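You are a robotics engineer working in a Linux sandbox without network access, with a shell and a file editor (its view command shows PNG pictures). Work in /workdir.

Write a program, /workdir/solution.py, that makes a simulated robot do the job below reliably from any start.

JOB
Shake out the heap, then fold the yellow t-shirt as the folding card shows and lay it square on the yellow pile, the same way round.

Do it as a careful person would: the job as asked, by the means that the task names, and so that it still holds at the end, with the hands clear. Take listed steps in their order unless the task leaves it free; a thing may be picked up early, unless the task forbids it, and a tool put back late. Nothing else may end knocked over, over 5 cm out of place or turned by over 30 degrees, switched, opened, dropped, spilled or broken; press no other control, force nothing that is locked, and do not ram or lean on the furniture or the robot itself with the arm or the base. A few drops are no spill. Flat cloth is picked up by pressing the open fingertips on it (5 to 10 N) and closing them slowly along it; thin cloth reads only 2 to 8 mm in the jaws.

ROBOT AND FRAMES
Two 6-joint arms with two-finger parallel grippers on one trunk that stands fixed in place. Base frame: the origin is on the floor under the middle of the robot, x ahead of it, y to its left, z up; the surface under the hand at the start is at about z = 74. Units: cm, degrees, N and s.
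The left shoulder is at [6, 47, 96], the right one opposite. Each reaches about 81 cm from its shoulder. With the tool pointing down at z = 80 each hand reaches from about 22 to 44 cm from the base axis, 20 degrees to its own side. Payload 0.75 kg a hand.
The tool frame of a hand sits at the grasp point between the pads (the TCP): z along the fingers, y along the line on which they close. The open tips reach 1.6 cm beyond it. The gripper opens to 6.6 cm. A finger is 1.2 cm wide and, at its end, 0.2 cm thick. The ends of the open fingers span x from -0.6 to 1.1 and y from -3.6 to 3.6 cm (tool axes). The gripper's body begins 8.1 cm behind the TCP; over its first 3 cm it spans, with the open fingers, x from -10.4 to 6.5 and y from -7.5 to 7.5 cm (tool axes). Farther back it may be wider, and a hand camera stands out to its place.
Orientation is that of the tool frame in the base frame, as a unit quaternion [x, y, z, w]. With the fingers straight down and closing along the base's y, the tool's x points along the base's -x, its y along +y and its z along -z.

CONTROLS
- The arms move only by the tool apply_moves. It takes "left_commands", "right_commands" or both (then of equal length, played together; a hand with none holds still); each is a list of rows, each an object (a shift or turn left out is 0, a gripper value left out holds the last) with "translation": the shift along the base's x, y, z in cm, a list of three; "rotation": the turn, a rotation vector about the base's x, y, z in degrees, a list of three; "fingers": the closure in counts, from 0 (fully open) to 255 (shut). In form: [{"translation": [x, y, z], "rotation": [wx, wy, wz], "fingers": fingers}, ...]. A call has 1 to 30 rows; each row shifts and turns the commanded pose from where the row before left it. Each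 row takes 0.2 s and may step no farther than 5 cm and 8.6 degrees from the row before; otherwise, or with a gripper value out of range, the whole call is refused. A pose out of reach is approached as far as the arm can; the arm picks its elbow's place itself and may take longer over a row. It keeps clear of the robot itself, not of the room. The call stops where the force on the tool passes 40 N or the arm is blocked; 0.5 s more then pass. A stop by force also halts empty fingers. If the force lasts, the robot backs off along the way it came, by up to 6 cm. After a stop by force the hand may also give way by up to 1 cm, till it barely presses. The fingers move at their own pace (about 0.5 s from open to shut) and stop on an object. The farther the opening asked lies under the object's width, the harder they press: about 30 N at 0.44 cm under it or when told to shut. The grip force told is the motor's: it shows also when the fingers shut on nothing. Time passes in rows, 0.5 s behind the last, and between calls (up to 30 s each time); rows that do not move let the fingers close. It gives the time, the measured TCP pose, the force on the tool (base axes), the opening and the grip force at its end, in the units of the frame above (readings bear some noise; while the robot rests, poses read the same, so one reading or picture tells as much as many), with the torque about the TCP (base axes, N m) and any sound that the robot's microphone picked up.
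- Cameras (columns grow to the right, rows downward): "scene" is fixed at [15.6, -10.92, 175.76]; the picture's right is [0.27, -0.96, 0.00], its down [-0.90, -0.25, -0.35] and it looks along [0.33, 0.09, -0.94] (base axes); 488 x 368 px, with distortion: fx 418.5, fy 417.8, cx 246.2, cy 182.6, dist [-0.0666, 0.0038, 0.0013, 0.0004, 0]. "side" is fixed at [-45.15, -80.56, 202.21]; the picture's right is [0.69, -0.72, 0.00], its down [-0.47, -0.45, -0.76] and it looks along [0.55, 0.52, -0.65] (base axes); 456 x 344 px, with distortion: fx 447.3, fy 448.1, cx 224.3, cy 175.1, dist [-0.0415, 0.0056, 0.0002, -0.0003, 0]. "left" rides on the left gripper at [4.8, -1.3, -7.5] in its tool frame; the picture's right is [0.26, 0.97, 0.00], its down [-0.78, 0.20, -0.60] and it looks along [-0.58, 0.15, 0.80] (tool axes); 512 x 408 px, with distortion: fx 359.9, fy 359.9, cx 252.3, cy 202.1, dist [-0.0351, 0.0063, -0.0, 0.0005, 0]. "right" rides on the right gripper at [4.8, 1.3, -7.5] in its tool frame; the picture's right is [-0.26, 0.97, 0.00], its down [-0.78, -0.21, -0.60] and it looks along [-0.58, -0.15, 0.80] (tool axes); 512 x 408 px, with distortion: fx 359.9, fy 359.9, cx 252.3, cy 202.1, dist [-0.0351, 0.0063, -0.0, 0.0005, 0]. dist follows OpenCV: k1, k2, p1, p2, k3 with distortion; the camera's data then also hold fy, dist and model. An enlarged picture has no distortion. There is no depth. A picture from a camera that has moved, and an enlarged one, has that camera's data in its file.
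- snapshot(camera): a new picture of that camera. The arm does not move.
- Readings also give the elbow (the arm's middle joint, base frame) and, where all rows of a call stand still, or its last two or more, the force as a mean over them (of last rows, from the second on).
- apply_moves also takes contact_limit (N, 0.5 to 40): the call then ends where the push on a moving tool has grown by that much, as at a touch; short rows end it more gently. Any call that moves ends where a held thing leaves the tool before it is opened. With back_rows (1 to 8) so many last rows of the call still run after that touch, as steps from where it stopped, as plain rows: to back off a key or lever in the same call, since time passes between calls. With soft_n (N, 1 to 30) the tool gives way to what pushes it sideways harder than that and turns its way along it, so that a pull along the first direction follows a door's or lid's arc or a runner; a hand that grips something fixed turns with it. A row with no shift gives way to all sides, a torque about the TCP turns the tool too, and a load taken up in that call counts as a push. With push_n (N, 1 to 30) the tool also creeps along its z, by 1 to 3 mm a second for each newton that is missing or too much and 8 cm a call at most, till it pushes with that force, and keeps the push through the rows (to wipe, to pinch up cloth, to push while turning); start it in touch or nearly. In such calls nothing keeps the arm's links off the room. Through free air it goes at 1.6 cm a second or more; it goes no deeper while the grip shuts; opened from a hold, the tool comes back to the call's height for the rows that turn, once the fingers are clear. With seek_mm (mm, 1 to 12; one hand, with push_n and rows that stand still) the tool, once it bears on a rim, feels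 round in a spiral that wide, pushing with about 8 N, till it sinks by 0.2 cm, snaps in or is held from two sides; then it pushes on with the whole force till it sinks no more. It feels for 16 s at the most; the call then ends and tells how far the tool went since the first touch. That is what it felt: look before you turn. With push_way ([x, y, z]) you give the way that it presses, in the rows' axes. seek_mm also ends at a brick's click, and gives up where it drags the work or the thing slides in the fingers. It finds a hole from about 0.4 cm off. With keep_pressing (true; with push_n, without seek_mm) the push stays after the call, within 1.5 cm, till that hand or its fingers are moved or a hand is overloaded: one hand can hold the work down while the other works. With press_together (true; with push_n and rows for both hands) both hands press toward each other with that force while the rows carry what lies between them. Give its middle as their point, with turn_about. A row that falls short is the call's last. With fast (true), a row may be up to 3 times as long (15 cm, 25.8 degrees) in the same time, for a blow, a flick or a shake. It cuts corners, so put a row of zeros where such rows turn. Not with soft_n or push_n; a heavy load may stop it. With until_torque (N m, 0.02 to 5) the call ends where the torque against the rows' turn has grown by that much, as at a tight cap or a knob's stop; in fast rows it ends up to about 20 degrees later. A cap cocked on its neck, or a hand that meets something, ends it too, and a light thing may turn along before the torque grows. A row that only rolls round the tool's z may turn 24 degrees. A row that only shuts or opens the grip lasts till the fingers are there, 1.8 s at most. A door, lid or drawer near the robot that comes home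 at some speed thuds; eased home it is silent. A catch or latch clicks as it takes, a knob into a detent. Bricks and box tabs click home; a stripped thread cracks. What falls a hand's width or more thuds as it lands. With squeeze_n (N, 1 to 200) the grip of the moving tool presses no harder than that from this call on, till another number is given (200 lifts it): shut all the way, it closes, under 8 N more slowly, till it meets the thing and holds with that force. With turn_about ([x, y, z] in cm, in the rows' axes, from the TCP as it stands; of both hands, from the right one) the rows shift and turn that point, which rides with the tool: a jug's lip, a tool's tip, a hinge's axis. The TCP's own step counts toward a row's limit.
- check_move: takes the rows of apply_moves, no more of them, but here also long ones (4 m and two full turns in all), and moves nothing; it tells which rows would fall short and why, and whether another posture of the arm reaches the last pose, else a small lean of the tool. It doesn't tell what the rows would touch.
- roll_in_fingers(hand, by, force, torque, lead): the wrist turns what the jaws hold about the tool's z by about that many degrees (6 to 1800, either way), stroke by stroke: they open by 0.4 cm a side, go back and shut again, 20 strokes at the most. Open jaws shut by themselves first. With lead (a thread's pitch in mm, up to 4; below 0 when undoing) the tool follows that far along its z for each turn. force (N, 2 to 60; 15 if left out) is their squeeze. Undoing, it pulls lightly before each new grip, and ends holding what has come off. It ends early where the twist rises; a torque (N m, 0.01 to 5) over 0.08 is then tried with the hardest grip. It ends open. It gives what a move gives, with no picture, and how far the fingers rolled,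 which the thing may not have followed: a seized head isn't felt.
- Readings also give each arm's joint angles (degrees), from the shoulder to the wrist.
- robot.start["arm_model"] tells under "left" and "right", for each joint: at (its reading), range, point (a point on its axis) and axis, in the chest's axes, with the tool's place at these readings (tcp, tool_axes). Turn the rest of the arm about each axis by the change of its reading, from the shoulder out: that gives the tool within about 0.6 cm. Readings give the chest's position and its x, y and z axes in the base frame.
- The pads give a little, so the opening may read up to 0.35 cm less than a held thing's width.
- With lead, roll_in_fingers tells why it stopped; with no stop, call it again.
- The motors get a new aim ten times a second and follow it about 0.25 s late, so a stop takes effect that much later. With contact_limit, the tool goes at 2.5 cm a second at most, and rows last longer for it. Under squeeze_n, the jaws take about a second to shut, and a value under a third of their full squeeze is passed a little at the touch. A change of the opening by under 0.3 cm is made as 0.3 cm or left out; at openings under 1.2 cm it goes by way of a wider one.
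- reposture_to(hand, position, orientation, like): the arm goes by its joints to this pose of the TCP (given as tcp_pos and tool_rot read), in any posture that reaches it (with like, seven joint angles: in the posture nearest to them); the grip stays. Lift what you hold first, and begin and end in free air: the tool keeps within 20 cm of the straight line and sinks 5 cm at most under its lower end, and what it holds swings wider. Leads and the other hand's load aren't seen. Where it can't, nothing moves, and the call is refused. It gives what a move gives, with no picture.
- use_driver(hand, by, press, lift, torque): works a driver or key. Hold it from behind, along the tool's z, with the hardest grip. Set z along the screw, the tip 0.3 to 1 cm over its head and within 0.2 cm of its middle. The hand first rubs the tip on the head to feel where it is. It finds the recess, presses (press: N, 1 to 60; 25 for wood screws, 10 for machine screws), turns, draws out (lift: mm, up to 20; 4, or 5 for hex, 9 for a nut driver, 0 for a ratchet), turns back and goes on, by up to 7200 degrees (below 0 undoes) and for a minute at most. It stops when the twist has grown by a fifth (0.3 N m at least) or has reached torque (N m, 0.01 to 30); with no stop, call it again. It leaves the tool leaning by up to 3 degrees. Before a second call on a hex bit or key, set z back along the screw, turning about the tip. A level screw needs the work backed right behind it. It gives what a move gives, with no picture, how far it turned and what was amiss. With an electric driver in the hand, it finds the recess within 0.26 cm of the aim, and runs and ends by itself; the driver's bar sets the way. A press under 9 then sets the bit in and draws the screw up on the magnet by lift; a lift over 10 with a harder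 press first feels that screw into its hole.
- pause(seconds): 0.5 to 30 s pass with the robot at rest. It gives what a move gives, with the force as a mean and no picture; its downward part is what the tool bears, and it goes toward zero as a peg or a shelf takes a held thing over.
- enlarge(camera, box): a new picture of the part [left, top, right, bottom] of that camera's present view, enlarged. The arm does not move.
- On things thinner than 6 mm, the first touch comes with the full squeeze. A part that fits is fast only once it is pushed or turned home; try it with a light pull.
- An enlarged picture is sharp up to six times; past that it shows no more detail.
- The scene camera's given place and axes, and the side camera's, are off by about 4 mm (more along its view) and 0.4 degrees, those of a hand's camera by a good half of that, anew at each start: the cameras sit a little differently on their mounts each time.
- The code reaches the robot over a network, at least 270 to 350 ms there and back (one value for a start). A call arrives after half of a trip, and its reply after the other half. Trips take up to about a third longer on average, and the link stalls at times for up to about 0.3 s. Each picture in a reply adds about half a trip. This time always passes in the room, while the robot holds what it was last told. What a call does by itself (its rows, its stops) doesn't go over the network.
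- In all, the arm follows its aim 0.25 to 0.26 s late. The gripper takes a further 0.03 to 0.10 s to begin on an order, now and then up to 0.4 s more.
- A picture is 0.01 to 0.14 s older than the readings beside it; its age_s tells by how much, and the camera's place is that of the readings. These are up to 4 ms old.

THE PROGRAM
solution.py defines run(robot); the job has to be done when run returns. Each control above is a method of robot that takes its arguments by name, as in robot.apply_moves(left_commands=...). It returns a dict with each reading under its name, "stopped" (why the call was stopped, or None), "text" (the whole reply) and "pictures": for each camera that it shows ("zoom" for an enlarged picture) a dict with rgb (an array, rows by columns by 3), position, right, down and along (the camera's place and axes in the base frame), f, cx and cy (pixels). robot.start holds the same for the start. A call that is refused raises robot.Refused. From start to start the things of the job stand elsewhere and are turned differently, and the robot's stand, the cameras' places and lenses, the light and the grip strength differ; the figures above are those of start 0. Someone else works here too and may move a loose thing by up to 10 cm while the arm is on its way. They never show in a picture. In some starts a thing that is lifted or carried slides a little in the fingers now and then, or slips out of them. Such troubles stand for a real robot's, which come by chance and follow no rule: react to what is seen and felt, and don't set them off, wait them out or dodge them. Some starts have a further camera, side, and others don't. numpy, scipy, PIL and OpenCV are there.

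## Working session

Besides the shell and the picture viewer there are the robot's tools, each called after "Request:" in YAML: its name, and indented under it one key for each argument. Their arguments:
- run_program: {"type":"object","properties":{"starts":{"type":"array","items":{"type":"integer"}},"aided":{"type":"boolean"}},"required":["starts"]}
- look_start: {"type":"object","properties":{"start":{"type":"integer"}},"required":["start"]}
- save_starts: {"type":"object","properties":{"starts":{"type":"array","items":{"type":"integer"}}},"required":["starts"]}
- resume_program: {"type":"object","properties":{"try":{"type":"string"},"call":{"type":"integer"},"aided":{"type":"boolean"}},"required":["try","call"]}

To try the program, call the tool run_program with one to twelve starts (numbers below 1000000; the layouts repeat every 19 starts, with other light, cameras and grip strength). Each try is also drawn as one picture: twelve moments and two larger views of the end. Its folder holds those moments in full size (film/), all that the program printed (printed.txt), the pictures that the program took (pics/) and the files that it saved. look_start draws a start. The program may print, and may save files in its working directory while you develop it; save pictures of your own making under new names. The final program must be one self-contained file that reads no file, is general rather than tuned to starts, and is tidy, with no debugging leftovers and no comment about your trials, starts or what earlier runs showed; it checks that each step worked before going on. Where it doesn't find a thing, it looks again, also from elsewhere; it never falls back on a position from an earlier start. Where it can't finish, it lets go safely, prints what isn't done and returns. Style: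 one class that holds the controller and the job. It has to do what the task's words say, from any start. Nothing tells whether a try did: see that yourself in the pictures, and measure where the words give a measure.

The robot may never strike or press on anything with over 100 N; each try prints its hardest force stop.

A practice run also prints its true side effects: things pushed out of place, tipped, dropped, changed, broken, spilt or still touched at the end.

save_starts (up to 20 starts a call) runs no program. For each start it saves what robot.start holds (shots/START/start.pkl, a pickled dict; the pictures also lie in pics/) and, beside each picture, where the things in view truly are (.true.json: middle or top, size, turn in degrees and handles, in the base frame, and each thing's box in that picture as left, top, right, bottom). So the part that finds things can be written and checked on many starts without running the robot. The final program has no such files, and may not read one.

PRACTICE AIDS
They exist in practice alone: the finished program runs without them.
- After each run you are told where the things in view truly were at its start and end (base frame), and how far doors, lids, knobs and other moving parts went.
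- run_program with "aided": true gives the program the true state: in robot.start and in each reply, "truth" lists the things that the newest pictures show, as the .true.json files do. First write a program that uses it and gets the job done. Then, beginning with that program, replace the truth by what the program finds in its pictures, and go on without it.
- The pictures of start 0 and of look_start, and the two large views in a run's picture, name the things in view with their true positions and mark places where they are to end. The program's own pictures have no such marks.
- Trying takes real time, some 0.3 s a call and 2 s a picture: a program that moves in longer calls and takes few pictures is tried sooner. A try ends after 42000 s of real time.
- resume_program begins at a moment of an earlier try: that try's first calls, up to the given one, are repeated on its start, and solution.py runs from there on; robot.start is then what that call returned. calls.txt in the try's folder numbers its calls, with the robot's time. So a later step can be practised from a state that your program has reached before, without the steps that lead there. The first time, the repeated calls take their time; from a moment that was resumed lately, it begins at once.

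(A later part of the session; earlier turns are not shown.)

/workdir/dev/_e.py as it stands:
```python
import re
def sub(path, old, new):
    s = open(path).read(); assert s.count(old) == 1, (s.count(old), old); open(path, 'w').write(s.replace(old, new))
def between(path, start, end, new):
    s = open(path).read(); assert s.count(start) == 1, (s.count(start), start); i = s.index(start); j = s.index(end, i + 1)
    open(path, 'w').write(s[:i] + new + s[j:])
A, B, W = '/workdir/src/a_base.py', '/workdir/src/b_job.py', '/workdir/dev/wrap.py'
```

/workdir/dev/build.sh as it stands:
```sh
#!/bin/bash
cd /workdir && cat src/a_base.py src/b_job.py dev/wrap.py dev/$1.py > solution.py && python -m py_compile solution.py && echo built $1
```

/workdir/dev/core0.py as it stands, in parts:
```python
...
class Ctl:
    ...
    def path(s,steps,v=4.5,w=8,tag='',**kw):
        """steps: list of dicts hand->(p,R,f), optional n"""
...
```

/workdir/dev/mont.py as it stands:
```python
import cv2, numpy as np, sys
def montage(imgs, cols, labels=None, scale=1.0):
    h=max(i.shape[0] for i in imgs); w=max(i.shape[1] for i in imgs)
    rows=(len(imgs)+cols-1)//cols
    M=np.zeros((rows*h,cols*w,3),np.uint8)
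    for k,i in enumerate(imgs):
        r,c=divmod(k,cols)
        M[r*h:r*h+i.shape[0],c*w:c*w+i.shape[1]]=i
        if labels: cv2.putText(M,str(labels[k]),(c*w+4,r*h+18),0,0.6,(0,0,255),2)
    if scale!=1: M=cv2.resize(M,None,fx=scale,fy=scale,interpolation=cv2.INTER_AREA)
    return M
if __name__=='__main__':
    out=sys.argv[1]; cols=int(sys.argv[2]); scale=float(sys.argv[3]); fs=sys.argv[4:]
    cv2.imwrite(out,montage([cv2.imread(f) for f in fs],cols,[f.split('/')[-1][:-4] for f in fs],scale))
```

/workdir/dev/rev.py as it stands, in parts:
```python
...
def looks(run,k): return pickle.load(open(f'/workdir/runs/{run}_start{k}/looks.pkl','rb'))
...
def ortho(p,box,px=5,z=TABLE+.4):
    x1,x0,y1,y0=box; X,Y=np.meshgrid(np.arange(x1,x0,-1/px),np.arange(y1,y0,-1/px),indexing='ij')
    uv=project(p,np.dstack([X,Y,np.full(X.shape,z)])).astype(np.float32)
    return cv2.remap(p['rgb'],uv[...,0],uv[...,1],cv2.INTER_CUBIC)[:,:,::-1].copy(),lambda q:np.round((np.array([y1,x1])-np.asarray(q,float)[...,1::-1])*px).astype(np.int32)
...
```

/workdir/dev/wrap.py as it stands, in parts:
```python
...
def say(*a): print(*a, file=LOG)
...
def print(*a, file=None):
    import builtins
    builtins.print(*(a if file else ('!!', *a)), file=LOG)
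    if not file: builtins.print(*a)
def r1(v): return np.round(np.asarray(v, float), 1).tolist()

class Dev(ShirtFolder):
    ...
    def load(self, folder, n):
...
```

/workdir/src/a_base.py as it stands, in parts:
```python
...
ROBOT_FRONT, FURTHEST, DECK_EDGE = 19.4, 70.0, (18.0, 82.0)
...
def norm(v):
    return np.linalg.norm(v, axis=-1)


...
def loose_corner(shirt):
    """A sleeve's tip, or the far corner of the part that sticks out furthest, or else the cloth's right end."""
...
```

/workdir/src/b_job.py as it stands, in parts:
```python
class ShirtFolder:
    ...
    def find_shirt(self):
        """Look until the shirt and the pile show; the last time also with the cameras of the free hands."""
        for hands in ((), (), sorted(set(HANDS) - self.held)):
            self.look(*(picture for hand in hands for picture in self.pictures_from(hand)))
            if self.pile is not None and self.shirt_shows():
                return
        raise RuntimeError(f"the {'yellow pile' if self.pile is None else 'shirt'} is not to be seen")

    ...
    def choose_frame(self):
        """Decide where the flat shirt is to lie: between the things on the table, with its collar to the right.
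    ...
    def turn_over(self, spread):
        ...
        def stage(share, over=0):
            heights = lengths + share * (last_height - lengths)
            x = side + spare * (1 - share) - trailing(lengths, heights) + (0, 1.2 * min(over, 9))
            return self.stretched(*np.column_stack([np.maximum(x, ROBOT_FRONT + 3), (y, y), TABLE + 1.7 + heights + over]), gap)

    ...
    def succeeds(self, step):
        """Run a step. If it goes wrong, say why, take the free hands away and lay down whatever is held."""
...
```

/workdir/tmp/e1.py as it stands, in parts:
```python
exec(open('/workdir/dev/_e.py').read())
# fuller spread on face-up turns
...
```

Request:
run_program:
  starts: [4]
  aided: true

```text
start 4: the program ran to its end; ended at 58 s after 145 calls; force stops 0; side effects: none; picture: runs/053_start4/film.png
truly, at the start (base frame, cm): yellow t-shirt middle [39.3, -1.8, 77.5], its own corners (two of the hem, then the upper outer ends) [[40.6, -8.1, 74.1], [36.9, -2.3, 74.1], [42.3, 8.4, 74.1], [43.6, -0.1, 74.1]], the middle of its top edge [41.7, -0.6, 81.6], 17% lying open; folded yellow t-shirt middle [37.4, 36.2, 77.1], turned -85.0 degrees; folded yellow t-shirt middle [38.6, 37.1, 75.0], turned -87.0 degrees; folding card middle [67.6, 3.0, 88.5], turned -74.0 degrees
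truly, at the end (base frame, cm): yellow t-shirt middle [39.3, -1.8, 77.5], its own corners (two of the hem, then the upper outer ends) [[40.6, -8.1, 74.1], [36.9, -2.3, 74.1], [42.3, 8.4, 74.1], [43.6, -0.1, 74.1]], the middle of its top edge [41.7, -0.6, 81.6], 17% lying open; amethyst box middle [28.5, -57.8, 75.7], turned -85.0 degrees; brown carton left bottom flap middle [30.0, -73.5, 74.8], turned to 0.0 degrees (shut 90.0, open 0.0); brown carton front bottom flap middle [29.6, -77.0, 74.2], turned to 0.0 degrees (shut 90.0, open 0.0); pyrite box middle [37.7, -57.8, 75.7], turned -93.0 degrees; malachite box middle [28.5, -47.6, 75.7], turned -96.0 degrees; brown carton left wall middle [38.0, -73.5, 74.8], turned to 2.0 degrees (shut 90.0, open 0.0); brown carton middle [38.0, -77.0, 74.2], turned -90.0 degrees; azurite box middle [37.7, -47.6, 75.7], turned -83.0 degrees; brown carton back bottom flap middle [29.6, -91.0, 75.1], turned to 0.0 degrees (shut 90.0, open 0.0); brown carton left top flap middle [46.0, -73.5, 74.8], turned to 0.0 degrees (shut 90.0, open 0.0); folded yellow t-shirt middle [37.4, 36.2, 77.1], turned -85.0 degrees; brown carton front top flap middle [46.4, -77.0, 74.2], turned to 0.0 degrees (shut 90.0, open 0.0); folded yellow t-shirt middle [38.6, 37.1, 75.0], turned -87.0 degrees; brown carton back wall middle [38.0, -91.0, 75.1], turned to 178.0 degrees (shut 90.0, open 0.0)
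truly, parts that move: brown carton left bottom flap turns from 90 (shut) to 0 (open) degrees: 0 at the start, 0 to 0 on the way, 0 at the end; brown carton front bottom flap turns from 90 (shut) to 0 (open) degrees: 0 at the start, 0 to 0 on the way, 0 at the end; brown carton left wall turns from 90 (shut) to 0 (open) degrees: 2 at the start, 2 to 2 on the way, 2 at the end; brown carton back bottom flap turns from 90 (shut) to 0 (open) degrees: 0 at the start, 0 to 0 on the way, 0 at the end; brown carton left top flap turns from 90 (shut) to 0 (open) degrees: 0 at the start, 0 to 0 on the way, 0 at the end; brown carton front top flap turns from 90 (shut) to 0 (open) degrees: 0 at the start, 0 to 0 on the way, 0 at the end; brown carton back wall turns from 90 (shut) to 0 (open) degrees: 178 at the start, 178 to 178 on the way, 178 at the end
```

```bash
cd /workdir; grep -E '^(left|right)' runs/053_start4/log.txt
```

```text
left 2 ['---+++', '-+++++', '---+++']
left 8 ['---+++', '-+++++', '---+++']
left 14 ['---+++', '-+++++', '---+++']
left 18 ['---+++', '-+++++', '---+++']
right -38 ['-+++++', '---+++', '----++']
right -33 ['-+++++', '---+++', '----++']
right -26 ['-+++++', '---+++', '----++']
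right -20 ['-+++++', '---+++', '----++']
```

```bash
cd /workdir; python - <<'E'
exec(open('/workdir/dev/_e.py').read())
sub(B,'np.maximum(x, ROBOT_FRONT + 3)','np.maximum(x, ROBOT_FRONT + 4)')
E
cat > tmp/ov.py <<'E'
import sys; sys.path.insert(0,'/workdir/dev')
from rev import *
ims=[];lab=[]
for k in range(200,282):
    if not os.path.exists(f'shots/{k}') or k%19==13: continue
    st=pickle.load(open(f'shots/{k}/start.pkl','rb')); o,c=ortho(st['pictures']['scene'],(75,12,55,-50),1.7); ims.append(o); lab.append(f'{k} [{k%19}]')
cv2.imwrite('tmp/a.png',montage(ims,9,lab,1))
E
python tmp/ov.py; grep -a -E '== (survey|shake_out)' runs/052_start48/log.txt
```

```text
== survey call 0 wall 0 t 0.0
== shake_out call 51 wall 96 t 67.8
```

View /workdir/tmp/a.png

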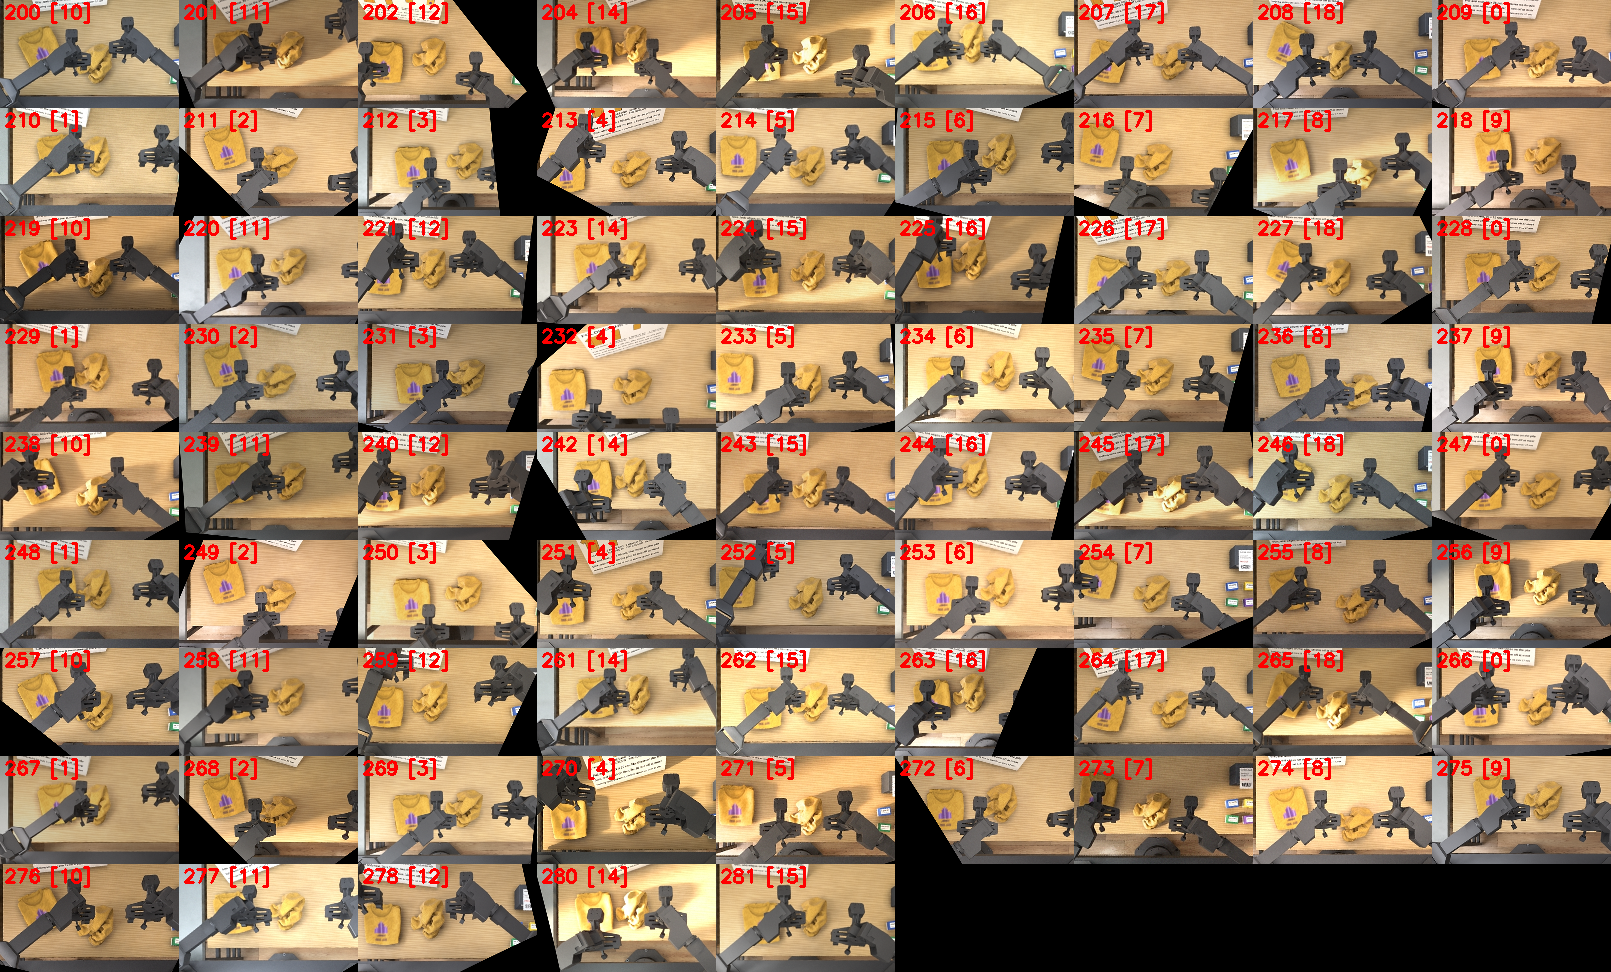

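```bash
cd /workdir; cat > dev/sv.py <<'E'

WALL = 900
SOFT = ()
def variant(start): return {}
_ff = find_fingertips
FOUND = []
def find_fingertips(p, tip, rot):
    s = _ff(p, tip, rot); FOUND.append((tip, rot, s)); return s
_fe = fit_errors
def fit_errors(terms, measured):
    e = _fe(terms, measured); r = abs(np.array(terms) @ e - measured)
    say('#> calib', len(measured) // 2, 'of', len(FOUND), 'resid', r1(10 * np.percentile(r, [50, 90, 100])), 'mm'); return e
def main(d):
    if not d.succeeds(d.survey): return
    d.find_shirt(); c = loose_corner(d.shirt); y, far = d.choose_frame()
    top = max((t for t in d.truth if t['name'].startswith('folded')), key=lambda t: t['centre'][2])
    say('#> edge', d.edge, 'right', r1(d.right_limit), 'far', r1(far), 'frame', r1(d.frame), 'area', int(d.shirt.sum() / 25), 'corner off', r1(norm(c - d.T['own_corners'][2][:2])), 'pile off', r1(d.pile[:2] - top['centre'][:2]), r1(d.pile[2]), 'shift', r1(d.side_shift))
E
dev/build.sh sv; python - <<'E'
import pickle
L=pickle.load(open('/workdir/runs/052_start48/looks.pkl','rb'))[0]
print([t for t in L['truth'] if t['name'].startswith('folded')])
E
```

```text
built sv
[]
```

```bash
cd /workdir; python - <<'E'
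import pickle
for k in (48,81,94):
  L=pickle.load(open(f'/workdir/runs/052_start{k}/looks.pkl','rb'))[1]
  print([(t['name'],t.get('centre')) for t in L['truth'] if 'yellow' in t['name']])
E
sed -i "s/top = max((t for t in d.truth if t\['name'\].startswith('folded')), key=lambda t: t\['centre'\]\[2\])/top = max((t for t in d.robot.start['truth'] + d.truth if t['name'].startswith('folded')), key=lambda t: t['centre'][2], default={'centre': [0, 0]})/" dev/sv.py; dev/build.sh sv
```

```text
[('yellow t-shirt', [38.4, -1.9, 77.5])]
[('yellow t-shirt', [41.0, 1.0, 77.5]), ('folded yellow t-shirt', [46.2, 42.4, 77.1])]
[('yellow t-shirt', [39.7, 5.2, 77.5])]
built sv
```

Request:
run_program:
  starts: [205,219,238,245,256,265,270,271,273,280,250,263]
  aided: true

```text
start 205: the program ran to its end; ended at 82 s after 65 calls; force stops 0; side effects: none; picture: runs/054_start205/film.png
truly, at the start (base frame, cm): yellow t-shirt middle [42.9, -1.2, 77.5], its own corners (two of the hem, then the upper outer ends) [[46.5, -6.6, 74.1], [40.9, -2.5, 74.1], [41.9, 9.4, 74.1], [46.2, 2.0, 74.1]], the middle of its top edge [44.8, 0.8, 81.6], 17% lying open; folded yellow t-shirt middle [38.8, 27.7, 77.1], turned -84.0 degrees; folded yellow t-shirt middle [40.0, 28.6, 75.0], turned -87.0 degrees; folding card middle [73.7, 22.4, 88.5], turned -95.0 degrees
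truly, at the end (base frame, cm): yellow t-shirt middle [42.9, -1.2, 77.5], its own corners (two of the hem, then the upper outer ends) [[46.5, -6.6, 74.1], [40.9, -2.5, 74.1], [41.9, 9.4, 74.1], [46.2, 2.0, 74.1]], the middle of its top edge [44.8, 0.8, 81.6], 17% lying open; amethyst box middle [28.5, -57.8, 75.7], turned -85.0 degrees; brown carton left bottom flap middle [30.0, -73.5, 74.8], turned to 0.0 degrees (shut 90.0, open 0.0); brown carton front bottom flap middle [29.6, -77.0, 74.2], turned to 0.0 degrees (shut 90.0, open 0.0); pyrite box middle [37.7, -57.8, 75.7], turned -93.0 degrees; malachite box middle [28.5, -47.6, 75.7], turned -96.0 degrees; brown carton left wall middle [38.0, -73.5, 74.8], turned to 2.0 degrees (shut 90.0, open 0.0); brown carton middle [38.0, -77.0, 74.2], turned -90.0 degrees; azurite box middle [37.7, -47.6, 75.7], turned -83.0 degrees; brown carton back bottom flap middle [29.6, -91.0, 75.1], turned to 0.0 degrees (shut 90.0, open 0.0); brown carton left top flap middle [46.0, -73.5, 74.8], turned to 0.0 degrees (shut 90.0, open 0.0); brown carton front top flap middle [46.4, -77.0, 74.2], turned to 0.0 degrees (shut 90.0, open 0.0); brown carton back wall middle [38.0, -91.0, 75.1], turned to 178.0 degrees (shut 90.0, open 0.0)
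truly, parts that move: brown carton left bottom flap turns from 90 (shut) to 0 (open) degrees: 0 at the start, 0 to 0 on the way, 0 at the end; brown carton left wall turns from 90 (shut) to 0 (open) degrees: 2 at the start, 2 to 2 on the way, 2 at the end; brown carton left top flap turns from 90 (shut) to 0 (open) degrees: 0 at the start, 0 to 0 on the way, 0 at the end; brown carton back wall turns from 90 (shut) to 0 (open) degrees: 178 at the start, 178 to 178 on the way, 178 at the end; brown carton back bottom flap turns from 90 (shut) to 0 (open) degrees: 0 at the start, 0 to 0 on the way, 0 at the end; brown carton front bottom flap turns from 90 (shut) to 0 (open) degrees: 0 at the start, 0 to 0 on the way, 0 at the end; brown carton front top flap turns from 90 (shut) to 0 (open) degrees: 0 at the start, 0 to 0 on the way, 0 at the end

start 219: the program ran to its end; ended at 69 s after 53 calls; force stops 0; side effects: none; picture: runs/054_start219/film.png
truly, at the start (base frame, cm): yellow t-shirt middle [38.4, -1.9, 77.5], its own corners (two of the hem, then the upper outer ends) [[41.9, -7.4, 74.1], [36.3, -3.2, 74.1], [37.5, 8.7, 74.1], [41.8, 1.2, 74.1]], the middle of its top edge [40.3, 0.1, 81.6], 17% lying open; folded yellow t-shirt middle [46.0, 30.7, 77.1], turned -66.0 degrees; folded yellow t-shirt middle [46.7, 31.5, 75.0], turned -68.0 degrees; azurite box middle [37.7, -47.6, 75.7], turned -83.0 degrees; malachite box middle [28.5, -47.6, 75.7], turned -96.0 degrees
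truly, at the end (base frame, cm): yellow t-shirt middle [38.4, -1.9, 77.5], its own corners (two of the hem, then the upper outer ends) [[41.9, -7.4, 74.1], [36.3, -3.2, 74.1], [37.5, 8.7, 74.1], [41.8, 1.2, 74.1]], the middle of its top edge [40.3, 0.1, 81.6], 17% lying open; amethyst box middle [28.5, -57.8, 75.7], turned -85.0 degrees; brown carton left bottom flap middle [30.0, -73.5, 74.8], turned to 0.0 degrees (shut 90.0, open 0.0); brown carton front bottom flap middle [29.6, -77.0, 74.2], turned to 0.0 degrees (shut 90.0, open 0.0); pyrite box middle [37.7, -57.8, 75.7], turned -93.0 degrees; malachite box middle [28.5, -47.6, 75.7], turned -96.0 degrees; brown carton left wall middle [38.0, -73.5, 74.8], turned to 2.0 degrees (shut 90.0, open 0.0); brown carton middle [38.0, -77.0, 74.2], turned -90.0 degrees; azurite box middle [37.7, -47.6, 75.7], turned -83.0 degrees; brown carton back bottom flap middle [29.6, -91.0, 75.1], turned to 0.0 degrees (shut 90.0, open 0.0); brown carton left top flap middle [46.0, -73.5, 74.8], turned to 0.0 degrees (shut 90.0, open 0.0); brown carton front top flap middle [46.4, -77.0, 74.2], turned to 0.0 degrees (shut 90.0, open 0.0); brown carton back wall middle [38.0, -91.0, 75.1], turned to 178.0 degrees (shut 90.0, open 0.0); label feeder middle [53.6, -53.0, 77.7], turned -90.0 degrees
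truly, parts that move: brown carton left bottom flap turns from 90 (shut) to 0 (open) degrees: 0 at the start, 0 to 0 on the way, 0 at the end; brown carton front bottom flap turns from 90 (shut) to 0 (open) degrees: 0 at the start, 0 to 0 on the way, 0 at the end; brown carton left wall turns from 90 (shut) to 0 (open) degrees: 2 at the start, 2 to 2 on the way, 2 at the end; brown carton back bottom flap turns from 90 (shut) to 0 (open) degrees: 0 at the start, 0 to 0 on the way, 0 at the end; brown carton left top flap turns from 90 (shut) to 0 (open) degrees: 0 at the start, 0 to 0 on the way, 0 at the end; brown carton front top flap turns from 90 (shut) to 0 (open) degrees: 0 at the start, 0 to 0 on the way, 0 at the end; brown carton back wall turns from 90 (shut) to 0 (open) degrees: 178 at the start, 178 to 178 on the way, 178 at the end

start 238: the program ran to its end; ended at 72 s after 61 calls; force stops 0; side effects: none; picture: runs/054_start238/film.png
truly, at the start (base frame, cm): yellow t-shirt middle [38.4, -1.9, 77.5], its own corners (two of the hem, then the upper outer ends) [[41.9, -7.4, 74.1], [36.3, -3.2, 74.1], [37.5, 8.7, 74.1], [41.8, 1.2, 74.1]], the middle of its top edge [40.3, 0.1, 81.6], 17% lying open; folded yellow t-shirt middle [46.0, 30.7, 77.1], turned -66.0 degrees; folded yellow t-shirt middle [46.7, 31.5, 75.0], turned -68.0 degrees; folding card middle [77.6, 14.0, 88.5], turned -84.0 degrees; azurite box middle [37.7, -47.6, 75.7], turned -83.0 degrees; malachite box middle [28.5, -47.6, 75.7], turned -96.0 degrees
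truly, at the end (base frame, cm): yellow t-shirt middle [38.4, -1.9, 77.5], its own corners (two of the hem, then the upper outer ends) [[41.9, -7.4, 74.1], [36.3, -3.2, 74.1], [37.5, 8.7, 74.1], [41.8, 1.2, 74.1]], the middle of its top edge [40.3, 0.1, 81.6], 17% lying open; amethyst box middle [28.5, -57.8, 75.7], turned -85.0 degrees; brown carton left bottom flap middle [30.0, -73.5, 74.8], turned to 0.0 degrees (shut 90.0, open 0.0); brown carton front bottom flap middle [29.6, -77.0, 74.2], turned to 0.0 degrees (shut 90.0, open 0.0); pyrite box middle [37.7, -57.8, 75.7], turned -93.0 degrees; malachite box middle [28.5, -47.6, 75.7], turned -96.0 degrees; brown carton left wall middle [38.0, -73.5, 74.8], turned to 2.0 degrees (shut 90.0, open 0.0); brown carton middle [38.0, -77.0, 74.2], turned -90.0 degrees; azurite box middle [37.7, -47.6, 75.7], turned -83.0 degrees; brown carton back bottom flap middle [29.6, -91.0, 75.1], turned to 0.0 degrees (shut 90.0, open 0.0); brown carton left top flap middle [46.0, -73.5, 74.8], turned to 0.0 degrees (shut 90.0, open 0.0); brown carton front top flap middle [46.4, -77.0, 74.2], turned to 0.0 degrees (shut 90.0, open 0.0); brown carton back wall middle [38.0, -91.0, 75.1], turned to 178.0 degrees (shut 90.0, open 0.0)
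truly, parts that move: brown carton left bottom flap turns from 90 (shut) to 0 (open) degrees: 0 at the start, 0 to 0 on the way, 0 at the end; brown carton front bottom flap turns from 90 (shut) to 0 (open) degrees: 0 at the start, 0 to 0 on the way, 0 at the end; brown carton left wall turns from 90 (shut) to 0 (open) degrees: 2 at the start, 2 to 2 on the way, 2 at the end; brown carton back bottom flap turns from 90 (shut) to 0 (open) degrees: 0 at the start, 0 to 0 on the way, 0 at the end; brown carton left top flap turns from 90 (shut) to 0 (open) degrees: 0 at the start, 0 to 0 on the way, 0 at the end; brown carton front top flap turns from 90 (shut) to 0 (open) degrees: 0 at the start, 0 to 0 on the way, 0 at the end; brown carton back wall turns from 90 (shut) to 0 (open) degrees: 178 at the start, 178 to 178 on the way, 178 at the end

start 245: the program ran to its end; ended at 68 s after 55 calls; force stops 0; side effects: none; picture: runs/054_start245/film.png
truly, at the start (base frame, cm): yellow t-shirt middle [39.3, -3.4, 77.5], its own corners (two of the hem, then the upper outer ends) [[41.0, -9.7, 74.1], [36.9, -4.0, 74.1], [41.8, 6.9, 74.1], [43.5, -1.5, 74.1]], the middle of its top edge [41.7, -2.1, 81.6], 17% lying open; folded yellow t-shirt middle [38.4, 34.9, 77.1], turned -100.0 degrees; folded yellow t-shirt middle [39.4, 34.5, 75.0], turned -103.0 degrees; folding card middle [69.3, 21.8, 88.5], turned -77.0 degrees
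truly, at the end (base frame, cm): yellow t-shirt middle [39.3, -3.4, 77.5], its own corners (two of the hem, then the upper outer ends) [[41.0, -9.7, 74.1], [36.9, -4.0, 74.1], [41.8, 6.9, 74.1], [43.5, -1.5, 74.1]], the middle of its top edge [41.7, -2.1, 81.6], 17% lying open; amethyst box middle [28.5, -57.8, 75.7], turned -85.0 degrees; brown carton left bottom flap middle [30.0, -73.5, 74.8], turned to 0.0 degrees (shut 90.0, open 0.0); brown carton front bottom flap middle [29.6, -77.0, 74.2], turned to 0.0 degrees (shut 90.0, open 0.0); pyrite box middle [37.7, -57.8, 75.7], turned -93.0 degrees; malachite box middle [28.5, -47.6, 75.7], turned -96.0 degrees; brown carton left wall middle [38.0, -73.5, 74.8], turned to 2.0 degrees (shut 90.0, open 0.0); brown carton middle [38.0, -77.0, 74.2], turned -90.0 degrees; azurite box middle [37.7, -47.6, 75.7], turned -83.0 degrees; brown carton back bottom flap middle [29.7, -91.0, 75.1], turned to 0.0 degrees (shut 90.0, open 0.0); brown carton left top flap middle [46.0, -73.5, 74.8], turned to 0.0 degrees (shut 90.0, open 0.0); folded yellow t-shirt middle [38.4, 34.9, 77.1], turned -100.0 degrees; brown carton front top flap middle [46.4, -77.0, 74.2], turned to 0.0 degrees (shut 90.0, open 0.0); folded yellow t-shirt middle [39.4, 34.5, 75.0], turned -103.0 degrees; brown carton back wall middle [38.0, -91.0, 75.1], turned to 178.0 degrees (shut 90.0, open 0.0)
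truly, parts that move: brown carton left bottom flap turns from 90 (shut) to 0 (open) degrees: 0 at the start, 0 to 0 on the way, 0 at the end; brown carton front bottom flap turns from 90 (shut) to 0 (open) degrees: 0 at the start, 0 to 0 on the way, 0 at the end; brown carton left wall turns from 90 (shut) to 0 (open) degrees: 2 at the start, 2 to 2 on the way, 2 at the end; brown carton back bottom flap turns from 90 (shut) to 0 (open) degrees: 0 at the start, 0 to 0 on the way, 0 at the end; brown carton left top flap turns from 90 (shut) to 0 (open) degrees: 0 at the start, 0 to 0 on the way, 0 at the end; brown carton back wall turns from 90 (shut) to 0 (open) degrees: 178 at the start, 178 to 178 on the way, 178 at the end; brown carton front top flap turns from 90 (shut) to 0 (open) degrees: 0 at the start, 0 to 0 on the way, 0 at the end

start 256: the program ran to its end; ended at 85 s after 71 calls; force stops 0; side effects: none; picture: runs/054_start256/film.png
truly, at the start (base frame, cm): yellow t-shirt middle [48.5, -10.9, 77.5], its own corners (two of the hem, then the upper outer ends) [[50.7, -17.1, 74.1], [46.2, -11.8, 74.1], [50.0, -0.4, 74.1], [52.5, -8.7, 74.1]], the middle of its top edge [50.7, -9.4, 81.6], 17% lying open; folded yellow t-shirt middle [50.2, 18.7, 77.1], turned -83.0 degrees; folded yellow t-shirt middle [51.4, 19.7, 75.0], turned -86.0 degrees; malachite box middle [38.5, -57.6, 75.7], turned -96.0 degrees; azurite box middle [47.7, -57.6, 75.7], turned -83.0 degrees
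truly, at the end (base frame, cm): yellow t-shirt middle [48.5, -10.9, 77.5], its own corners (two of the hem, then the upper outer ends) [[50.7, -17.1, 74.1], [46.2, -11.8, 74.1], [50.0, -0.4, 74.1], [52.5, -8.7, 74.1]], the middle of its top edge [50.7, -9.4, 81.6], 17% lying open; amethyst box middle [38.5, -67.8, 75.7], turned -85.0 degrees; malachite box middle [38.5, -57.6, 75.7], turned -96.0 degrees; pyrite box middle [47.7, -67.8, 75.7], turned -93.0 degrees; brown carton left bottom flap middle [40.0, -83.5, 74.8], turned to 0.0 degrees (shut 90.0, open 0.0); azurite box middle [47.7, -57.6, 75.7], turned -83.0 degrees; brown carton front bottom flap middle [39.6, -87.0, 74.2], turned to 0.0 degrees (shut 90.0, open 0.0)
truly, parts that move: brown carton left bottom flap turns from 90 (shut) to 0 (open) degrees: 0 at the start, 0 to 0 on the way, 0 at the end; brown carton front bottom flap turns from 90 (shut) to 0 (open) degrees: 0 at the start, 0 to 0 on the way, 0 at the end

start 265: the program ran to its end; ended at 73 s after 57 calls; force stops 0; side effects: none; picture: runs/054_start265/film.png
truly, at the start (base frame, cm): yellow t-shirt middle [39.7, 5.2, 77.5], its own corners (two of the hem, then the upper outer ends) [[42.9, -0.4, 74.1], [37.6, 4.0, 74.1], [39.4, 15.9, 74.1], [43.2, 8.1, 74.1]], the middle of its top edge [41.7, 7.1, 81.6], 17% lying open; folded yellow t-shirt middle [47.5, 33.4, 77.1], turned -112.0 degrees; folded yellow t-shirt middle [48.5, 33.7, 75.0], turned -115.0 degrees; folding card middle [77.1, 22.8, 88.5], turned -94.0 degrees; malachite box middle [33.5, -42.6, 75.7], turned -96.0 degrees; azurite box middle [42.7, -42.6, 75.7], turned -83.0 degrees
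truly, at the end (base frame, cm): yellow t-shirt middle [39.7, 5.2, 77.5], its own corners (two of the hem, then the upper outer ends) [[42.9, -0.4, 74.1], [37.6, 4.0, 74.1], [39.4, 15.9, 74.1], [43.2, 8.1, 74.1]], the middle of its top edge [41.7, 7.1, 81.6], 17% lying open; brown carton left bottom flap middle [35.0, -68.5, 74.8], turned to 0.0 degrees (shut 90.0, open 0.0); brown carton front bottom flap middle [34.6, -72.0, 74.2], turned to 0.0 degrees (shut 90.0, open 0.0); amethyst box middle [33.5, -52.8, 75.7], turned -85.0 degrees; brown carton left wall middle [43.0, -68.5, 74.8], turned to 2.0 degrees (shut 90.0, open 0.0); brown carton back bottom flap middle [34.6, -86.0, 75.1], turned to 0.0 degrees (shut 90.0, open 0.0); brown carton middle [43.0, -72.0, 74.2], turned -90.0 degrees; pyrite box middle [42.7, -52.8, 75.7], turned -93.0 degrees; malachite box middle [33.5, -42.6, 75.7], turned -96.0 degrees; brown carton back wall middle [43.0, -86.0, 75.1], turned to 178.0 degrees (shut 90.0, open 0.0); brown carton left top flap middle [51.0, -68.5, 74.8], turned to 0.0 degrees (shut 90.0, open 0.0); azurite box middle [42.7, -42.6, 75.7], turned -83.0 degrees
truly, parts that move: brown carton left bottom flap turns from 90 (shut) to 0 (open) degrees: 0 at the start, 0 to 0 on the way, 0 at the end; brown carton front bottom flap turns from 90 (shut) to 0 (open) degrees: 0 at the start, 0 to 0 on the way, 0 at the end; brown carton left wall turns from 90 (shut) to 0 (open) degrees: 2 at the start, 2 to 2 on the way, 2 at the end; brown carton back bottom flap turns from 90 (shut) to 0 (open) degrees: 0 at the start, 0 to 0 on the way, 0 at the end; brown carton back wall turns from 90 (shut) to 0 (open) degrees: 178 at the start, 178 to 178 on the way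, 178 at the end; brown carton left top flap turns from 90 (shut) to 0 (open) degrees: 0 at the start, 0 to 0 on the way, 0 at the end

start 270: the program ran to its end; ended at 75 s after 61 calls; force stops 0; side effects: none; picture: runs/054_start270/film.png
truly, at the start (base frame, cm): yellow t-shirt middle [39.3, -1.8, 77.5], its own corners (two of the hem, then the upper outer ends) [[40.6, -8.1, 74.1], [36.9, -2.3, 74.1], [42.3, 8.4, 74.1], [43.6, -0.1, 74.1]], the middle of its top edge [41.7, -0.6, 81.6], 17% lying open; folded yellow t-shirt middle [37.4, 36.3, 77.1], turned -85.0 degrees; folded yellow t-shirt middle [38.6, 37.1, 75.0], turned -87.0 degrees; folding card middle [67.6, 3.1, 88.5], turned -74.0 degrees
truly, at the end (base frame, cm): yellow t-shirt middle [39.3, -1.8, 77.5], its own corners (two of the hem, then the upper outer ends) [[40.6, -8.1, 74.1], [36.9, -2.3, 74.1], [42.3, 8.4, 74.1], [43.6, -0.1, 74.1]], the middle of its top edge [41.7, -0.6, 81.6], 17% lying open; amethyst box middle [28.5, -57.8, 75.7], turned -85.0 degrees; brown carton left bottom flap middle [30.0, -73.5, 74.8], turned to 0.0 degrees (shut 90.0, open 0.0); brown carton front bottom flap middle [29.6, -77.0, 74.2], turned to 0.0 degrees (shut 90.0, open 0.0); pyrite box middle [37.7, -57.8, 75.7], turned -93.0 degrees; malachite box middle [28.5, -47.6, 75.7], turned -96.0 degrees; brown carton left wall middle [38.0, -73.5, 74.8], turned to 2.0 degrees (shut 90.0, open 0.0); brown carton middle [38.0, -77.0, 74.2], turned -90.0 degrees; azurite box middle [37.7, -47.6, 75.7], turned -83.0 degrees; brown carton left top flap middle [46.0, -73.5, 74.8], turned to 0.0 degrees (shut 90.0, open 0.0); folded yellow t-shirt middle [37.4, 36.3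, 77.1], turned -85.0 degrees; brown carton front top flap middle [46.4, -77.0, 74.2], turned to 0.0 degrees (shut 90.0, open 0.0); folded yellow t-shirt middle [38.6, 37.1, 75.0], turned -87.0 degrees
truly, parts that move: brown carton left bottom flap turns from 90 (shut) to 0 (open) degrees: 0 at the start, 0 to 0 on the way, 0 at the end; brown carton front bottom flap turns from 90 (shut) to 0 (open) degrees: 0 at the start, 0 to 0 on the way, 0 at the end; brown carton left wall turns from 90 (shut) to 0 (open) degrees: 2 at the start, 2 to 2 on the way, 2 at the end; brown carton left top flap turns from 90 (shut) to 0 (open) degrees: 0 at the start, 0 to 0 on the way, 0 at the end; brown carton front top flap turns from 90 (shut) to 0 (open) degrees: 0 at the start, 0 to 0 on the way, 0 at the end

start 271: the program ran to its end; ended at 83 s after 65 calls; force stops 0; side effects: none; picture: runs/054_start271/film.png
truly, at the start (base frame, cm): yellow t-shirt middle [41.0, 1.0, 77.5], its own corners (two of the hem, then the upper outer ends) [[45.1, -4.0, 74.1], [39.1, -0.5, 74.1], [38.9, 11.4, 74.1], [44.0, 4.5, 74.1]], the middle of its top edge [42.6, 3.2, 81.6], 17% lying open; folded yellow t-shirt middle [46.2, 42.4, 77.1], turned -90.0 degrees; folded yellow t-shirt middle [47.1, 42.7, 75.0], turned -92.0 degrees; malachite box middle [33.5, -42.6, 75.7], turned -96.0 degrees
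truly, at the end (base frame, cm): yellow t-shirt middle [41.0, 1.0, 77.5], its own corners (two of the hem, then the upper outer ends) [[45.1, -4.0, 74.1], [39.1, -0.5, 74.1], [38.9, 11.4, 74.1], [44.0, 4.5, 74.1]], the middle of its top edge [42.6, 3.2, 81.6], 17% lying open; brown carton left bottom flap middle [35.0, -68.5, 74.8], turned to 0.0 degrees (shut 90.0, open 0.0); amethyst box middle [33.5, -52.8, 75.7], turned -85.0 degrees; brown carton front bottom flap middle [34.6, -72.0, 74.2], turned to 0.0 degrees (shut 90.0, open 0.0); brown carton left wall middle [43.0, -68.5, 74.8], turned to 2.0 degrees (shut 90.0, open 0.0); brown carton middle [43.0, -72.0, 74.2], turned -90.0 degrees; brown carton back bottom flap middle [34.6, -86.0, 75.1], turned to 0.0 degrees (shut 90.0, open 0.0); pyrite box middle [42.7, -52.8, 75.7], turned -93.0 degrees; malachite box middle [33.5, -42.6, 75.7], turned -96.0 degrees; folded yellow t-shirt middle [46.2, 42.4, 77.1], turned -90.0 degrees; brown carton back wall middle [43.0, -86.0, 75.1], turned to 178.0 degrees (shut 90.0, open 0.0); brown carton left top flap middle [51.0, -68.5, 74.8], turned to 0.0 degrees (shut 90.0, open 0.0); azurite box middle [42.7, -42.6, 75.7], turned -83.0 degrees
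truly, parts that move: brown carton left bottom flap turns from 90 (shut) to 0 (open) degrees: 0 at the start, 0 to 0 on the way, 0 at the end; brown carton front bottom flap turns from 90 (shut) to 0 (open) degrees: 0 at the start, 0 to 0 on the way, 0 at the end; brown carton left wall turns from 90 (shut) to 0 (open) degrees: 2 at the start, 2 to 2 on the way, 2 at the end; brown carton back bottom flap turns from 90 (shut) to 0 (open) degrees: 0 at the start, 0 to 0 on the way, 0 at the end; brown carton back wall turns from 90 (shut) to 0 (open) degrees: 178 at the start, 178 to 178 on the way, 178 at the end; brown carton left top flap turns from 90 (shut) to 0 (open) degrees: 0 at the start, 0 to 0 on the way, 0 at the end

start 273: the program ran to its end; ended at 79 s after 63 calls; force stops 0; side effects: none; picture: runs/054_start273/film.png
truly, at the start (base frame, cm): yellow t-shirt middle [44.1, 7.4, 77.5], its own corners (two of the hem, then the upper outer ends) [[46.2, 1.2, 74.1], [41.8, 6.6, 74.1], [45.7, 17.9, 74.1], [48.1, 9.6, 74.1]], the middle of its top edge [46.4, 8.8, 81.6], 17% lying open; folded yellow t-shirt middle [52.7, 39.7, 77.1], turned -100.0 degrees; folded yellow t-shirt middle [53.7, 39.2, 75.0], turned -102.0 degrees; malachite box middle [38.5, -37.6, 75.7], turned -96.0 degrees; azurite box middle [47.7, -37.6, 75.7], turned -83.0 degrees
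truly, at the end (base frame, cm): yellow t-shirt middle [44.1, 7.4, 77.5], its own corners (two of the hem, then the upper outer ends) [[46.2, 1.2, 74.1], [41.8, 6.6, 74.1], [45.7, 17.9, 74.1], [48.1, 9.6, 74.1]], the middle of its top edge [46.4, 8.8, 81.6], 17% lying open; brown carton left bottom flap middle [40.0, -63.5, 74.8], turned to 0.0 degrees (shut 90.0, open 0.0); brown carton front bottom flap middle [39.6, -67.0, 74.2], turned to 0.0 degrees (shut 90.0, open 0.0); brown carton back bottom flap middle [39.6, -81.0, 75.1], turned to 0.0 degrees (shut 90.0, open 0.0); amethyst box middle [38.5, -47.8, 75.7], turned -85.0 degrees; brown carton left wall middle [48.0, -63.5, 74.8], turned to 2.0 degrees (shut 90.0, open 0.0); brown carton middle [48.0, -67.0, 74.2], turned -90.0 degrees; brown carton back wall middle [48.0, -81.0, 75.1], turned to 178.0 degrees (shut 90.0, open 0.0); pyrite box middle [47.7, -47.8, 75.7], turned -93.0 degrees
truly, parts that move: brown carton left bottom flap turns from 90 (shut) to 0 (open) degrees: 0 at the start, 0 to 0 on the way, 0 at the end; brown carton front bottom flap turns from 90 (shut) to 0 (open) degrees: 0 at the start, 0 to 0 on the way, 0 at the end; brown carton back bottom flap turns from 90 (shut) to 0 (open) degrees: 0 at the start, 0 to 0 on the way, 0 at the end; brown carton left wall turns from 90 (shut) to 0 (open) degrees: 2 at the start, 2 to 2 on the way, 2 at the end; brown carton back wall turns from 90 (shut) to 0 (open) degrees: 178 at the start, 178 to 178 on the way, 178 at the end; brown carton left top flap turns from 90 (shut) to 0 (open) degrees: 0 at the start, 0 to 0 on the way, 0 at the end; brown carton front top flap turns from 90 (shut) to 0 (open) degrees: 0 at the start, 0 to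 0 on the way, 0 at the end

start 280: the program ran to its end; ended at 83 s after 67 calls; force stops 0; side effects: none; picture: runs/054_start280/film.png
truly, at the start (base frame, cm): yellow t-shirt middle [48.4, -2.7, 77.5], its own corners (two of the hem, then the upper outer ends) [[52.3, -7.9, 74.1], [46.4, -4.1, 74.1], [46.8, 7.8, 74.1], [51.5, 0.6, 74.1]], the middle of its top edge [50.1, -0.6, 81.6], 17% lying open; folded yellow t-shirt middle [46.1, 20.3, 77.1], turned -83.0 degrees; folded yellow t-shirt middle [47.3, 21.4, 75.0], turned -85.0 degrees
truly, at the end (base frame, cm): yellow t-shirt middle [48.4, -2.7, 77.5], its own corners (two of the hem, then the upper outer ends) [[52.3, -7.9, 74.1], [46.4, -4.1, 74.1], [46.8, 7.8, 74.1], [51.5, 0.6, 74.1]], the middle of its top edge [50.1, -0.6, 81.6], 17% lying open; amethyst box middle [38.5, -67.8, 75.7], turned -85.0 degrees; malachite box middle [38.5, -57.6, 75.7], turned -96.0 degrees; brown carton left bottom flap middle [40.0, -83.5, 74.8], turned to 0.0 degrees (shut 90.0, open 0.0); pyrite box middle [47.7, -67.8, 75.7], turned -93.0 degrees; azurite box middle [47.7, -57.6, 75.7], turned -83.0 degrees; brown carton front bottom flap middle [39.6, -87.0, 74.2], turned to 0.0 degrees (shut 90.0, open 0.0)
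truly, parts that move: brown carton left bottom flap turns from 90 (shut) to 0 (open) degrees: 0 at the start, 0 to 0 on the way, 0 at the end; brown carton front bottom flap turns from 90 (shut) to 0 (open) degrees: 0 at the start, 0 to 0 on the way, 0 at the end

start 250: the program ran to its end; ended at 73 s after 55 calls; force stops 0; side effects: none; picture: runs/054_start250/film.png
truly, at the start (base frame, cm): yellow t-shirt middle [44.9, -8.3, 77.5], its own corners (two of the hem, then the upper outer ends) [[47.4, -14.3, 74.1], [42.6, -9.3, 74.1], [45.9, 2.2, 74.1], [48.8, -5.9, 74.1]], the middle of its top edge [47.1, -6.7, 81.6], 17% lying open; folded yellow t-shirt middle [40.7, 22.7, 77.1], turned -85.0 degrees; folded yellow t-shirt middle [41.9, 23.6, 75.0], turned -87.0 degrees; malachite box middle [33.5, -52.6, 75.7], turned -96.0 degrees; azurite box middle [42.7, -52.6, 75.7], turned -83.0 degrees
truly, at the end (base frame, cm): yellow t-shirt middle [44.9, -8.3, 77.5], its own corners (two of the hem, then the upper outer ends) [[47.4, -14.3, 74.1], [42.6, -9.3, 74.1], [45.9, 2.2, 74.1], [48.8, -5.9, 74.1]], the middle of its top edge [47.1, -6.7, 81.6], 17% lying open; amethyst box middle [33.5, -62.8, 75.7], turned -85.0 degrees; malachite box middle [33.5, -52.6, 75.7], turned -96.0 degrees; brown carton left bottom flap middle [35.0, -78.5, 74.8], turned to 0.0 degrees (shut 90.0, open 0.0); pyrite box middle [42.7, -62.8, 75.7], turned -93.0 degrees; brown carton front bottom flap middle [34.6, -82.0, 74.2], turned to 0.0 degrees (shut 90.0, open 0.0); azurite box middle [42.7, -52.6, 75.7], turned -83.0 degrees; brown carton left wall middle [43.0, -78.5, 74.8], turned to 2.0 degrees (shut 90.0, open 0.0); brown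 carton middle [43.0, -82.0, 74.2], turned -90.0 degrees
truly, parts that move: brown carton left bottom flap turns from 90 (shut) to 0 (open) degrees: 0 at the start, 0 to 0 on the way, 0 at the end; brown carton left wall turns from 90 (shut) to 0 (open) degrees: 2 at the start, 2 to 2 on the way, 2 at the end; brown carton front bottom flap turns from 90 (shut) to 0 (open) degrees: 0 at the start, 0 to 0 on the way, 0 at the end

start 263: the program ran to its end; ended at 68 s after 55 calls; force stops 0; side effects: none; picture: runs/054_start263/film.png
truly, at the start (base frame, cm): yellow t-shirt middle [49.2, 9.1, 77.5], its own corners (two of the hem, then the upper outer ends) [[53.4, 4.1, 74.1], [47.3, 7.5, 74.1], [46.9, 19.4, 74.1], [52.1, 12.6, 74.1]], the middle of its top edge [50.8, 11.3, 81.6], 17% lying open; folded yellow t-shirt middle [44.1, 31.8, 77.1], turned -83.0 degrees; folded yellow t-shirt middle [45.3, 32.7, 75.0], turned -86.0 degrees; malachite box middle [33.5, -42.6, 75.7], turned -96.0 degrees; azurite box middle [42.7, -42.6, 75.7], turned -83.0 degrees; folding card middle [73.7, 20.7, 88.5], turned -101.0 degrees
truly, at the end (base frame, cm): yellow t-shirt middle [49.2, 9.1, 77.5], its own corners (two of the hem, then the upper outer ends) [[53.4, 4.1, 74.1], [47.3, 7.5, 74.1], [46.9, 19.4, 74.1], [52.1, 12.6, 74.1]], the middle of its top edge [50.8, 11.3, 81.6], 17% lying open; brown carton left bottom flap middle [35.0, -68.5, 74.8], turned to 0.0 degrees (shut 90.0, open 0.0); amethyst box middle [33.5, -52.8, 75.7], turned -85.0 degrees; brown carton front bottom flap middle [34.6, -72.0, 74.2], turned to 0.0 degrees (shut 90.0, open 0.0); brown carton left wall middle [43.0, -68.5, 74.8], turned to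 2.0 degrees (shut 90.0, open 0.0); brown carton middle [43.0, -72.0, 74.2], turned -90.0 degrees; pyrite box middle [42.7, -52.8, 75.7], turned -93.0 degrees; brown carton back bottom flap middle [34.6, -86.0, 75.1], turned to 0.0 degrees (shut 90.0, open 0.0); malachite box middle [33.5, -42.6, 75.7], turned -96.0 degrees; brown carton back wall middle [43.0, -86.0, 75.1], turned to 178.0 degrees (shut 90.0, open 0.0); brown carton left top flap middle [51.0, -68.5, 74.8], turned to 0.0 degrees (shut 90.0, open 0.0); azurite box middle [42.7, -42.6, 75.7], turned -83.0 degrees
truly, parts that move: brown carton left wall turns from 90 (shut) to 0 (open) degrees: 2 at the start, 2 to 2 on the way, 2 at the end; brown carton left top flap turns from 90 (shut) to 0 (open) degrees: 0 at the start, 0 to 0 on the way, 0 at the end; brown carton left bottom flap turns from 90 (shut) to 0 (open) degrees: 0 at the start, 0 to 0 on the way, 0 at the end; brown carton front bottom flap turns from 90 (shut) to 0 (open) degrees: 0 at the start, 0 to 0 on the way, 0 at the end; brown carton back bottom flap turns from 90 (shut) to 0 (open) degrees: 0 at the start, 0 to 0 on the way, 0 at the end; brown carton back wall turns from 90 (shut) to 0 (open) degrees: 178 at the start, 178 to 178 on the way, 178 at the end
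```

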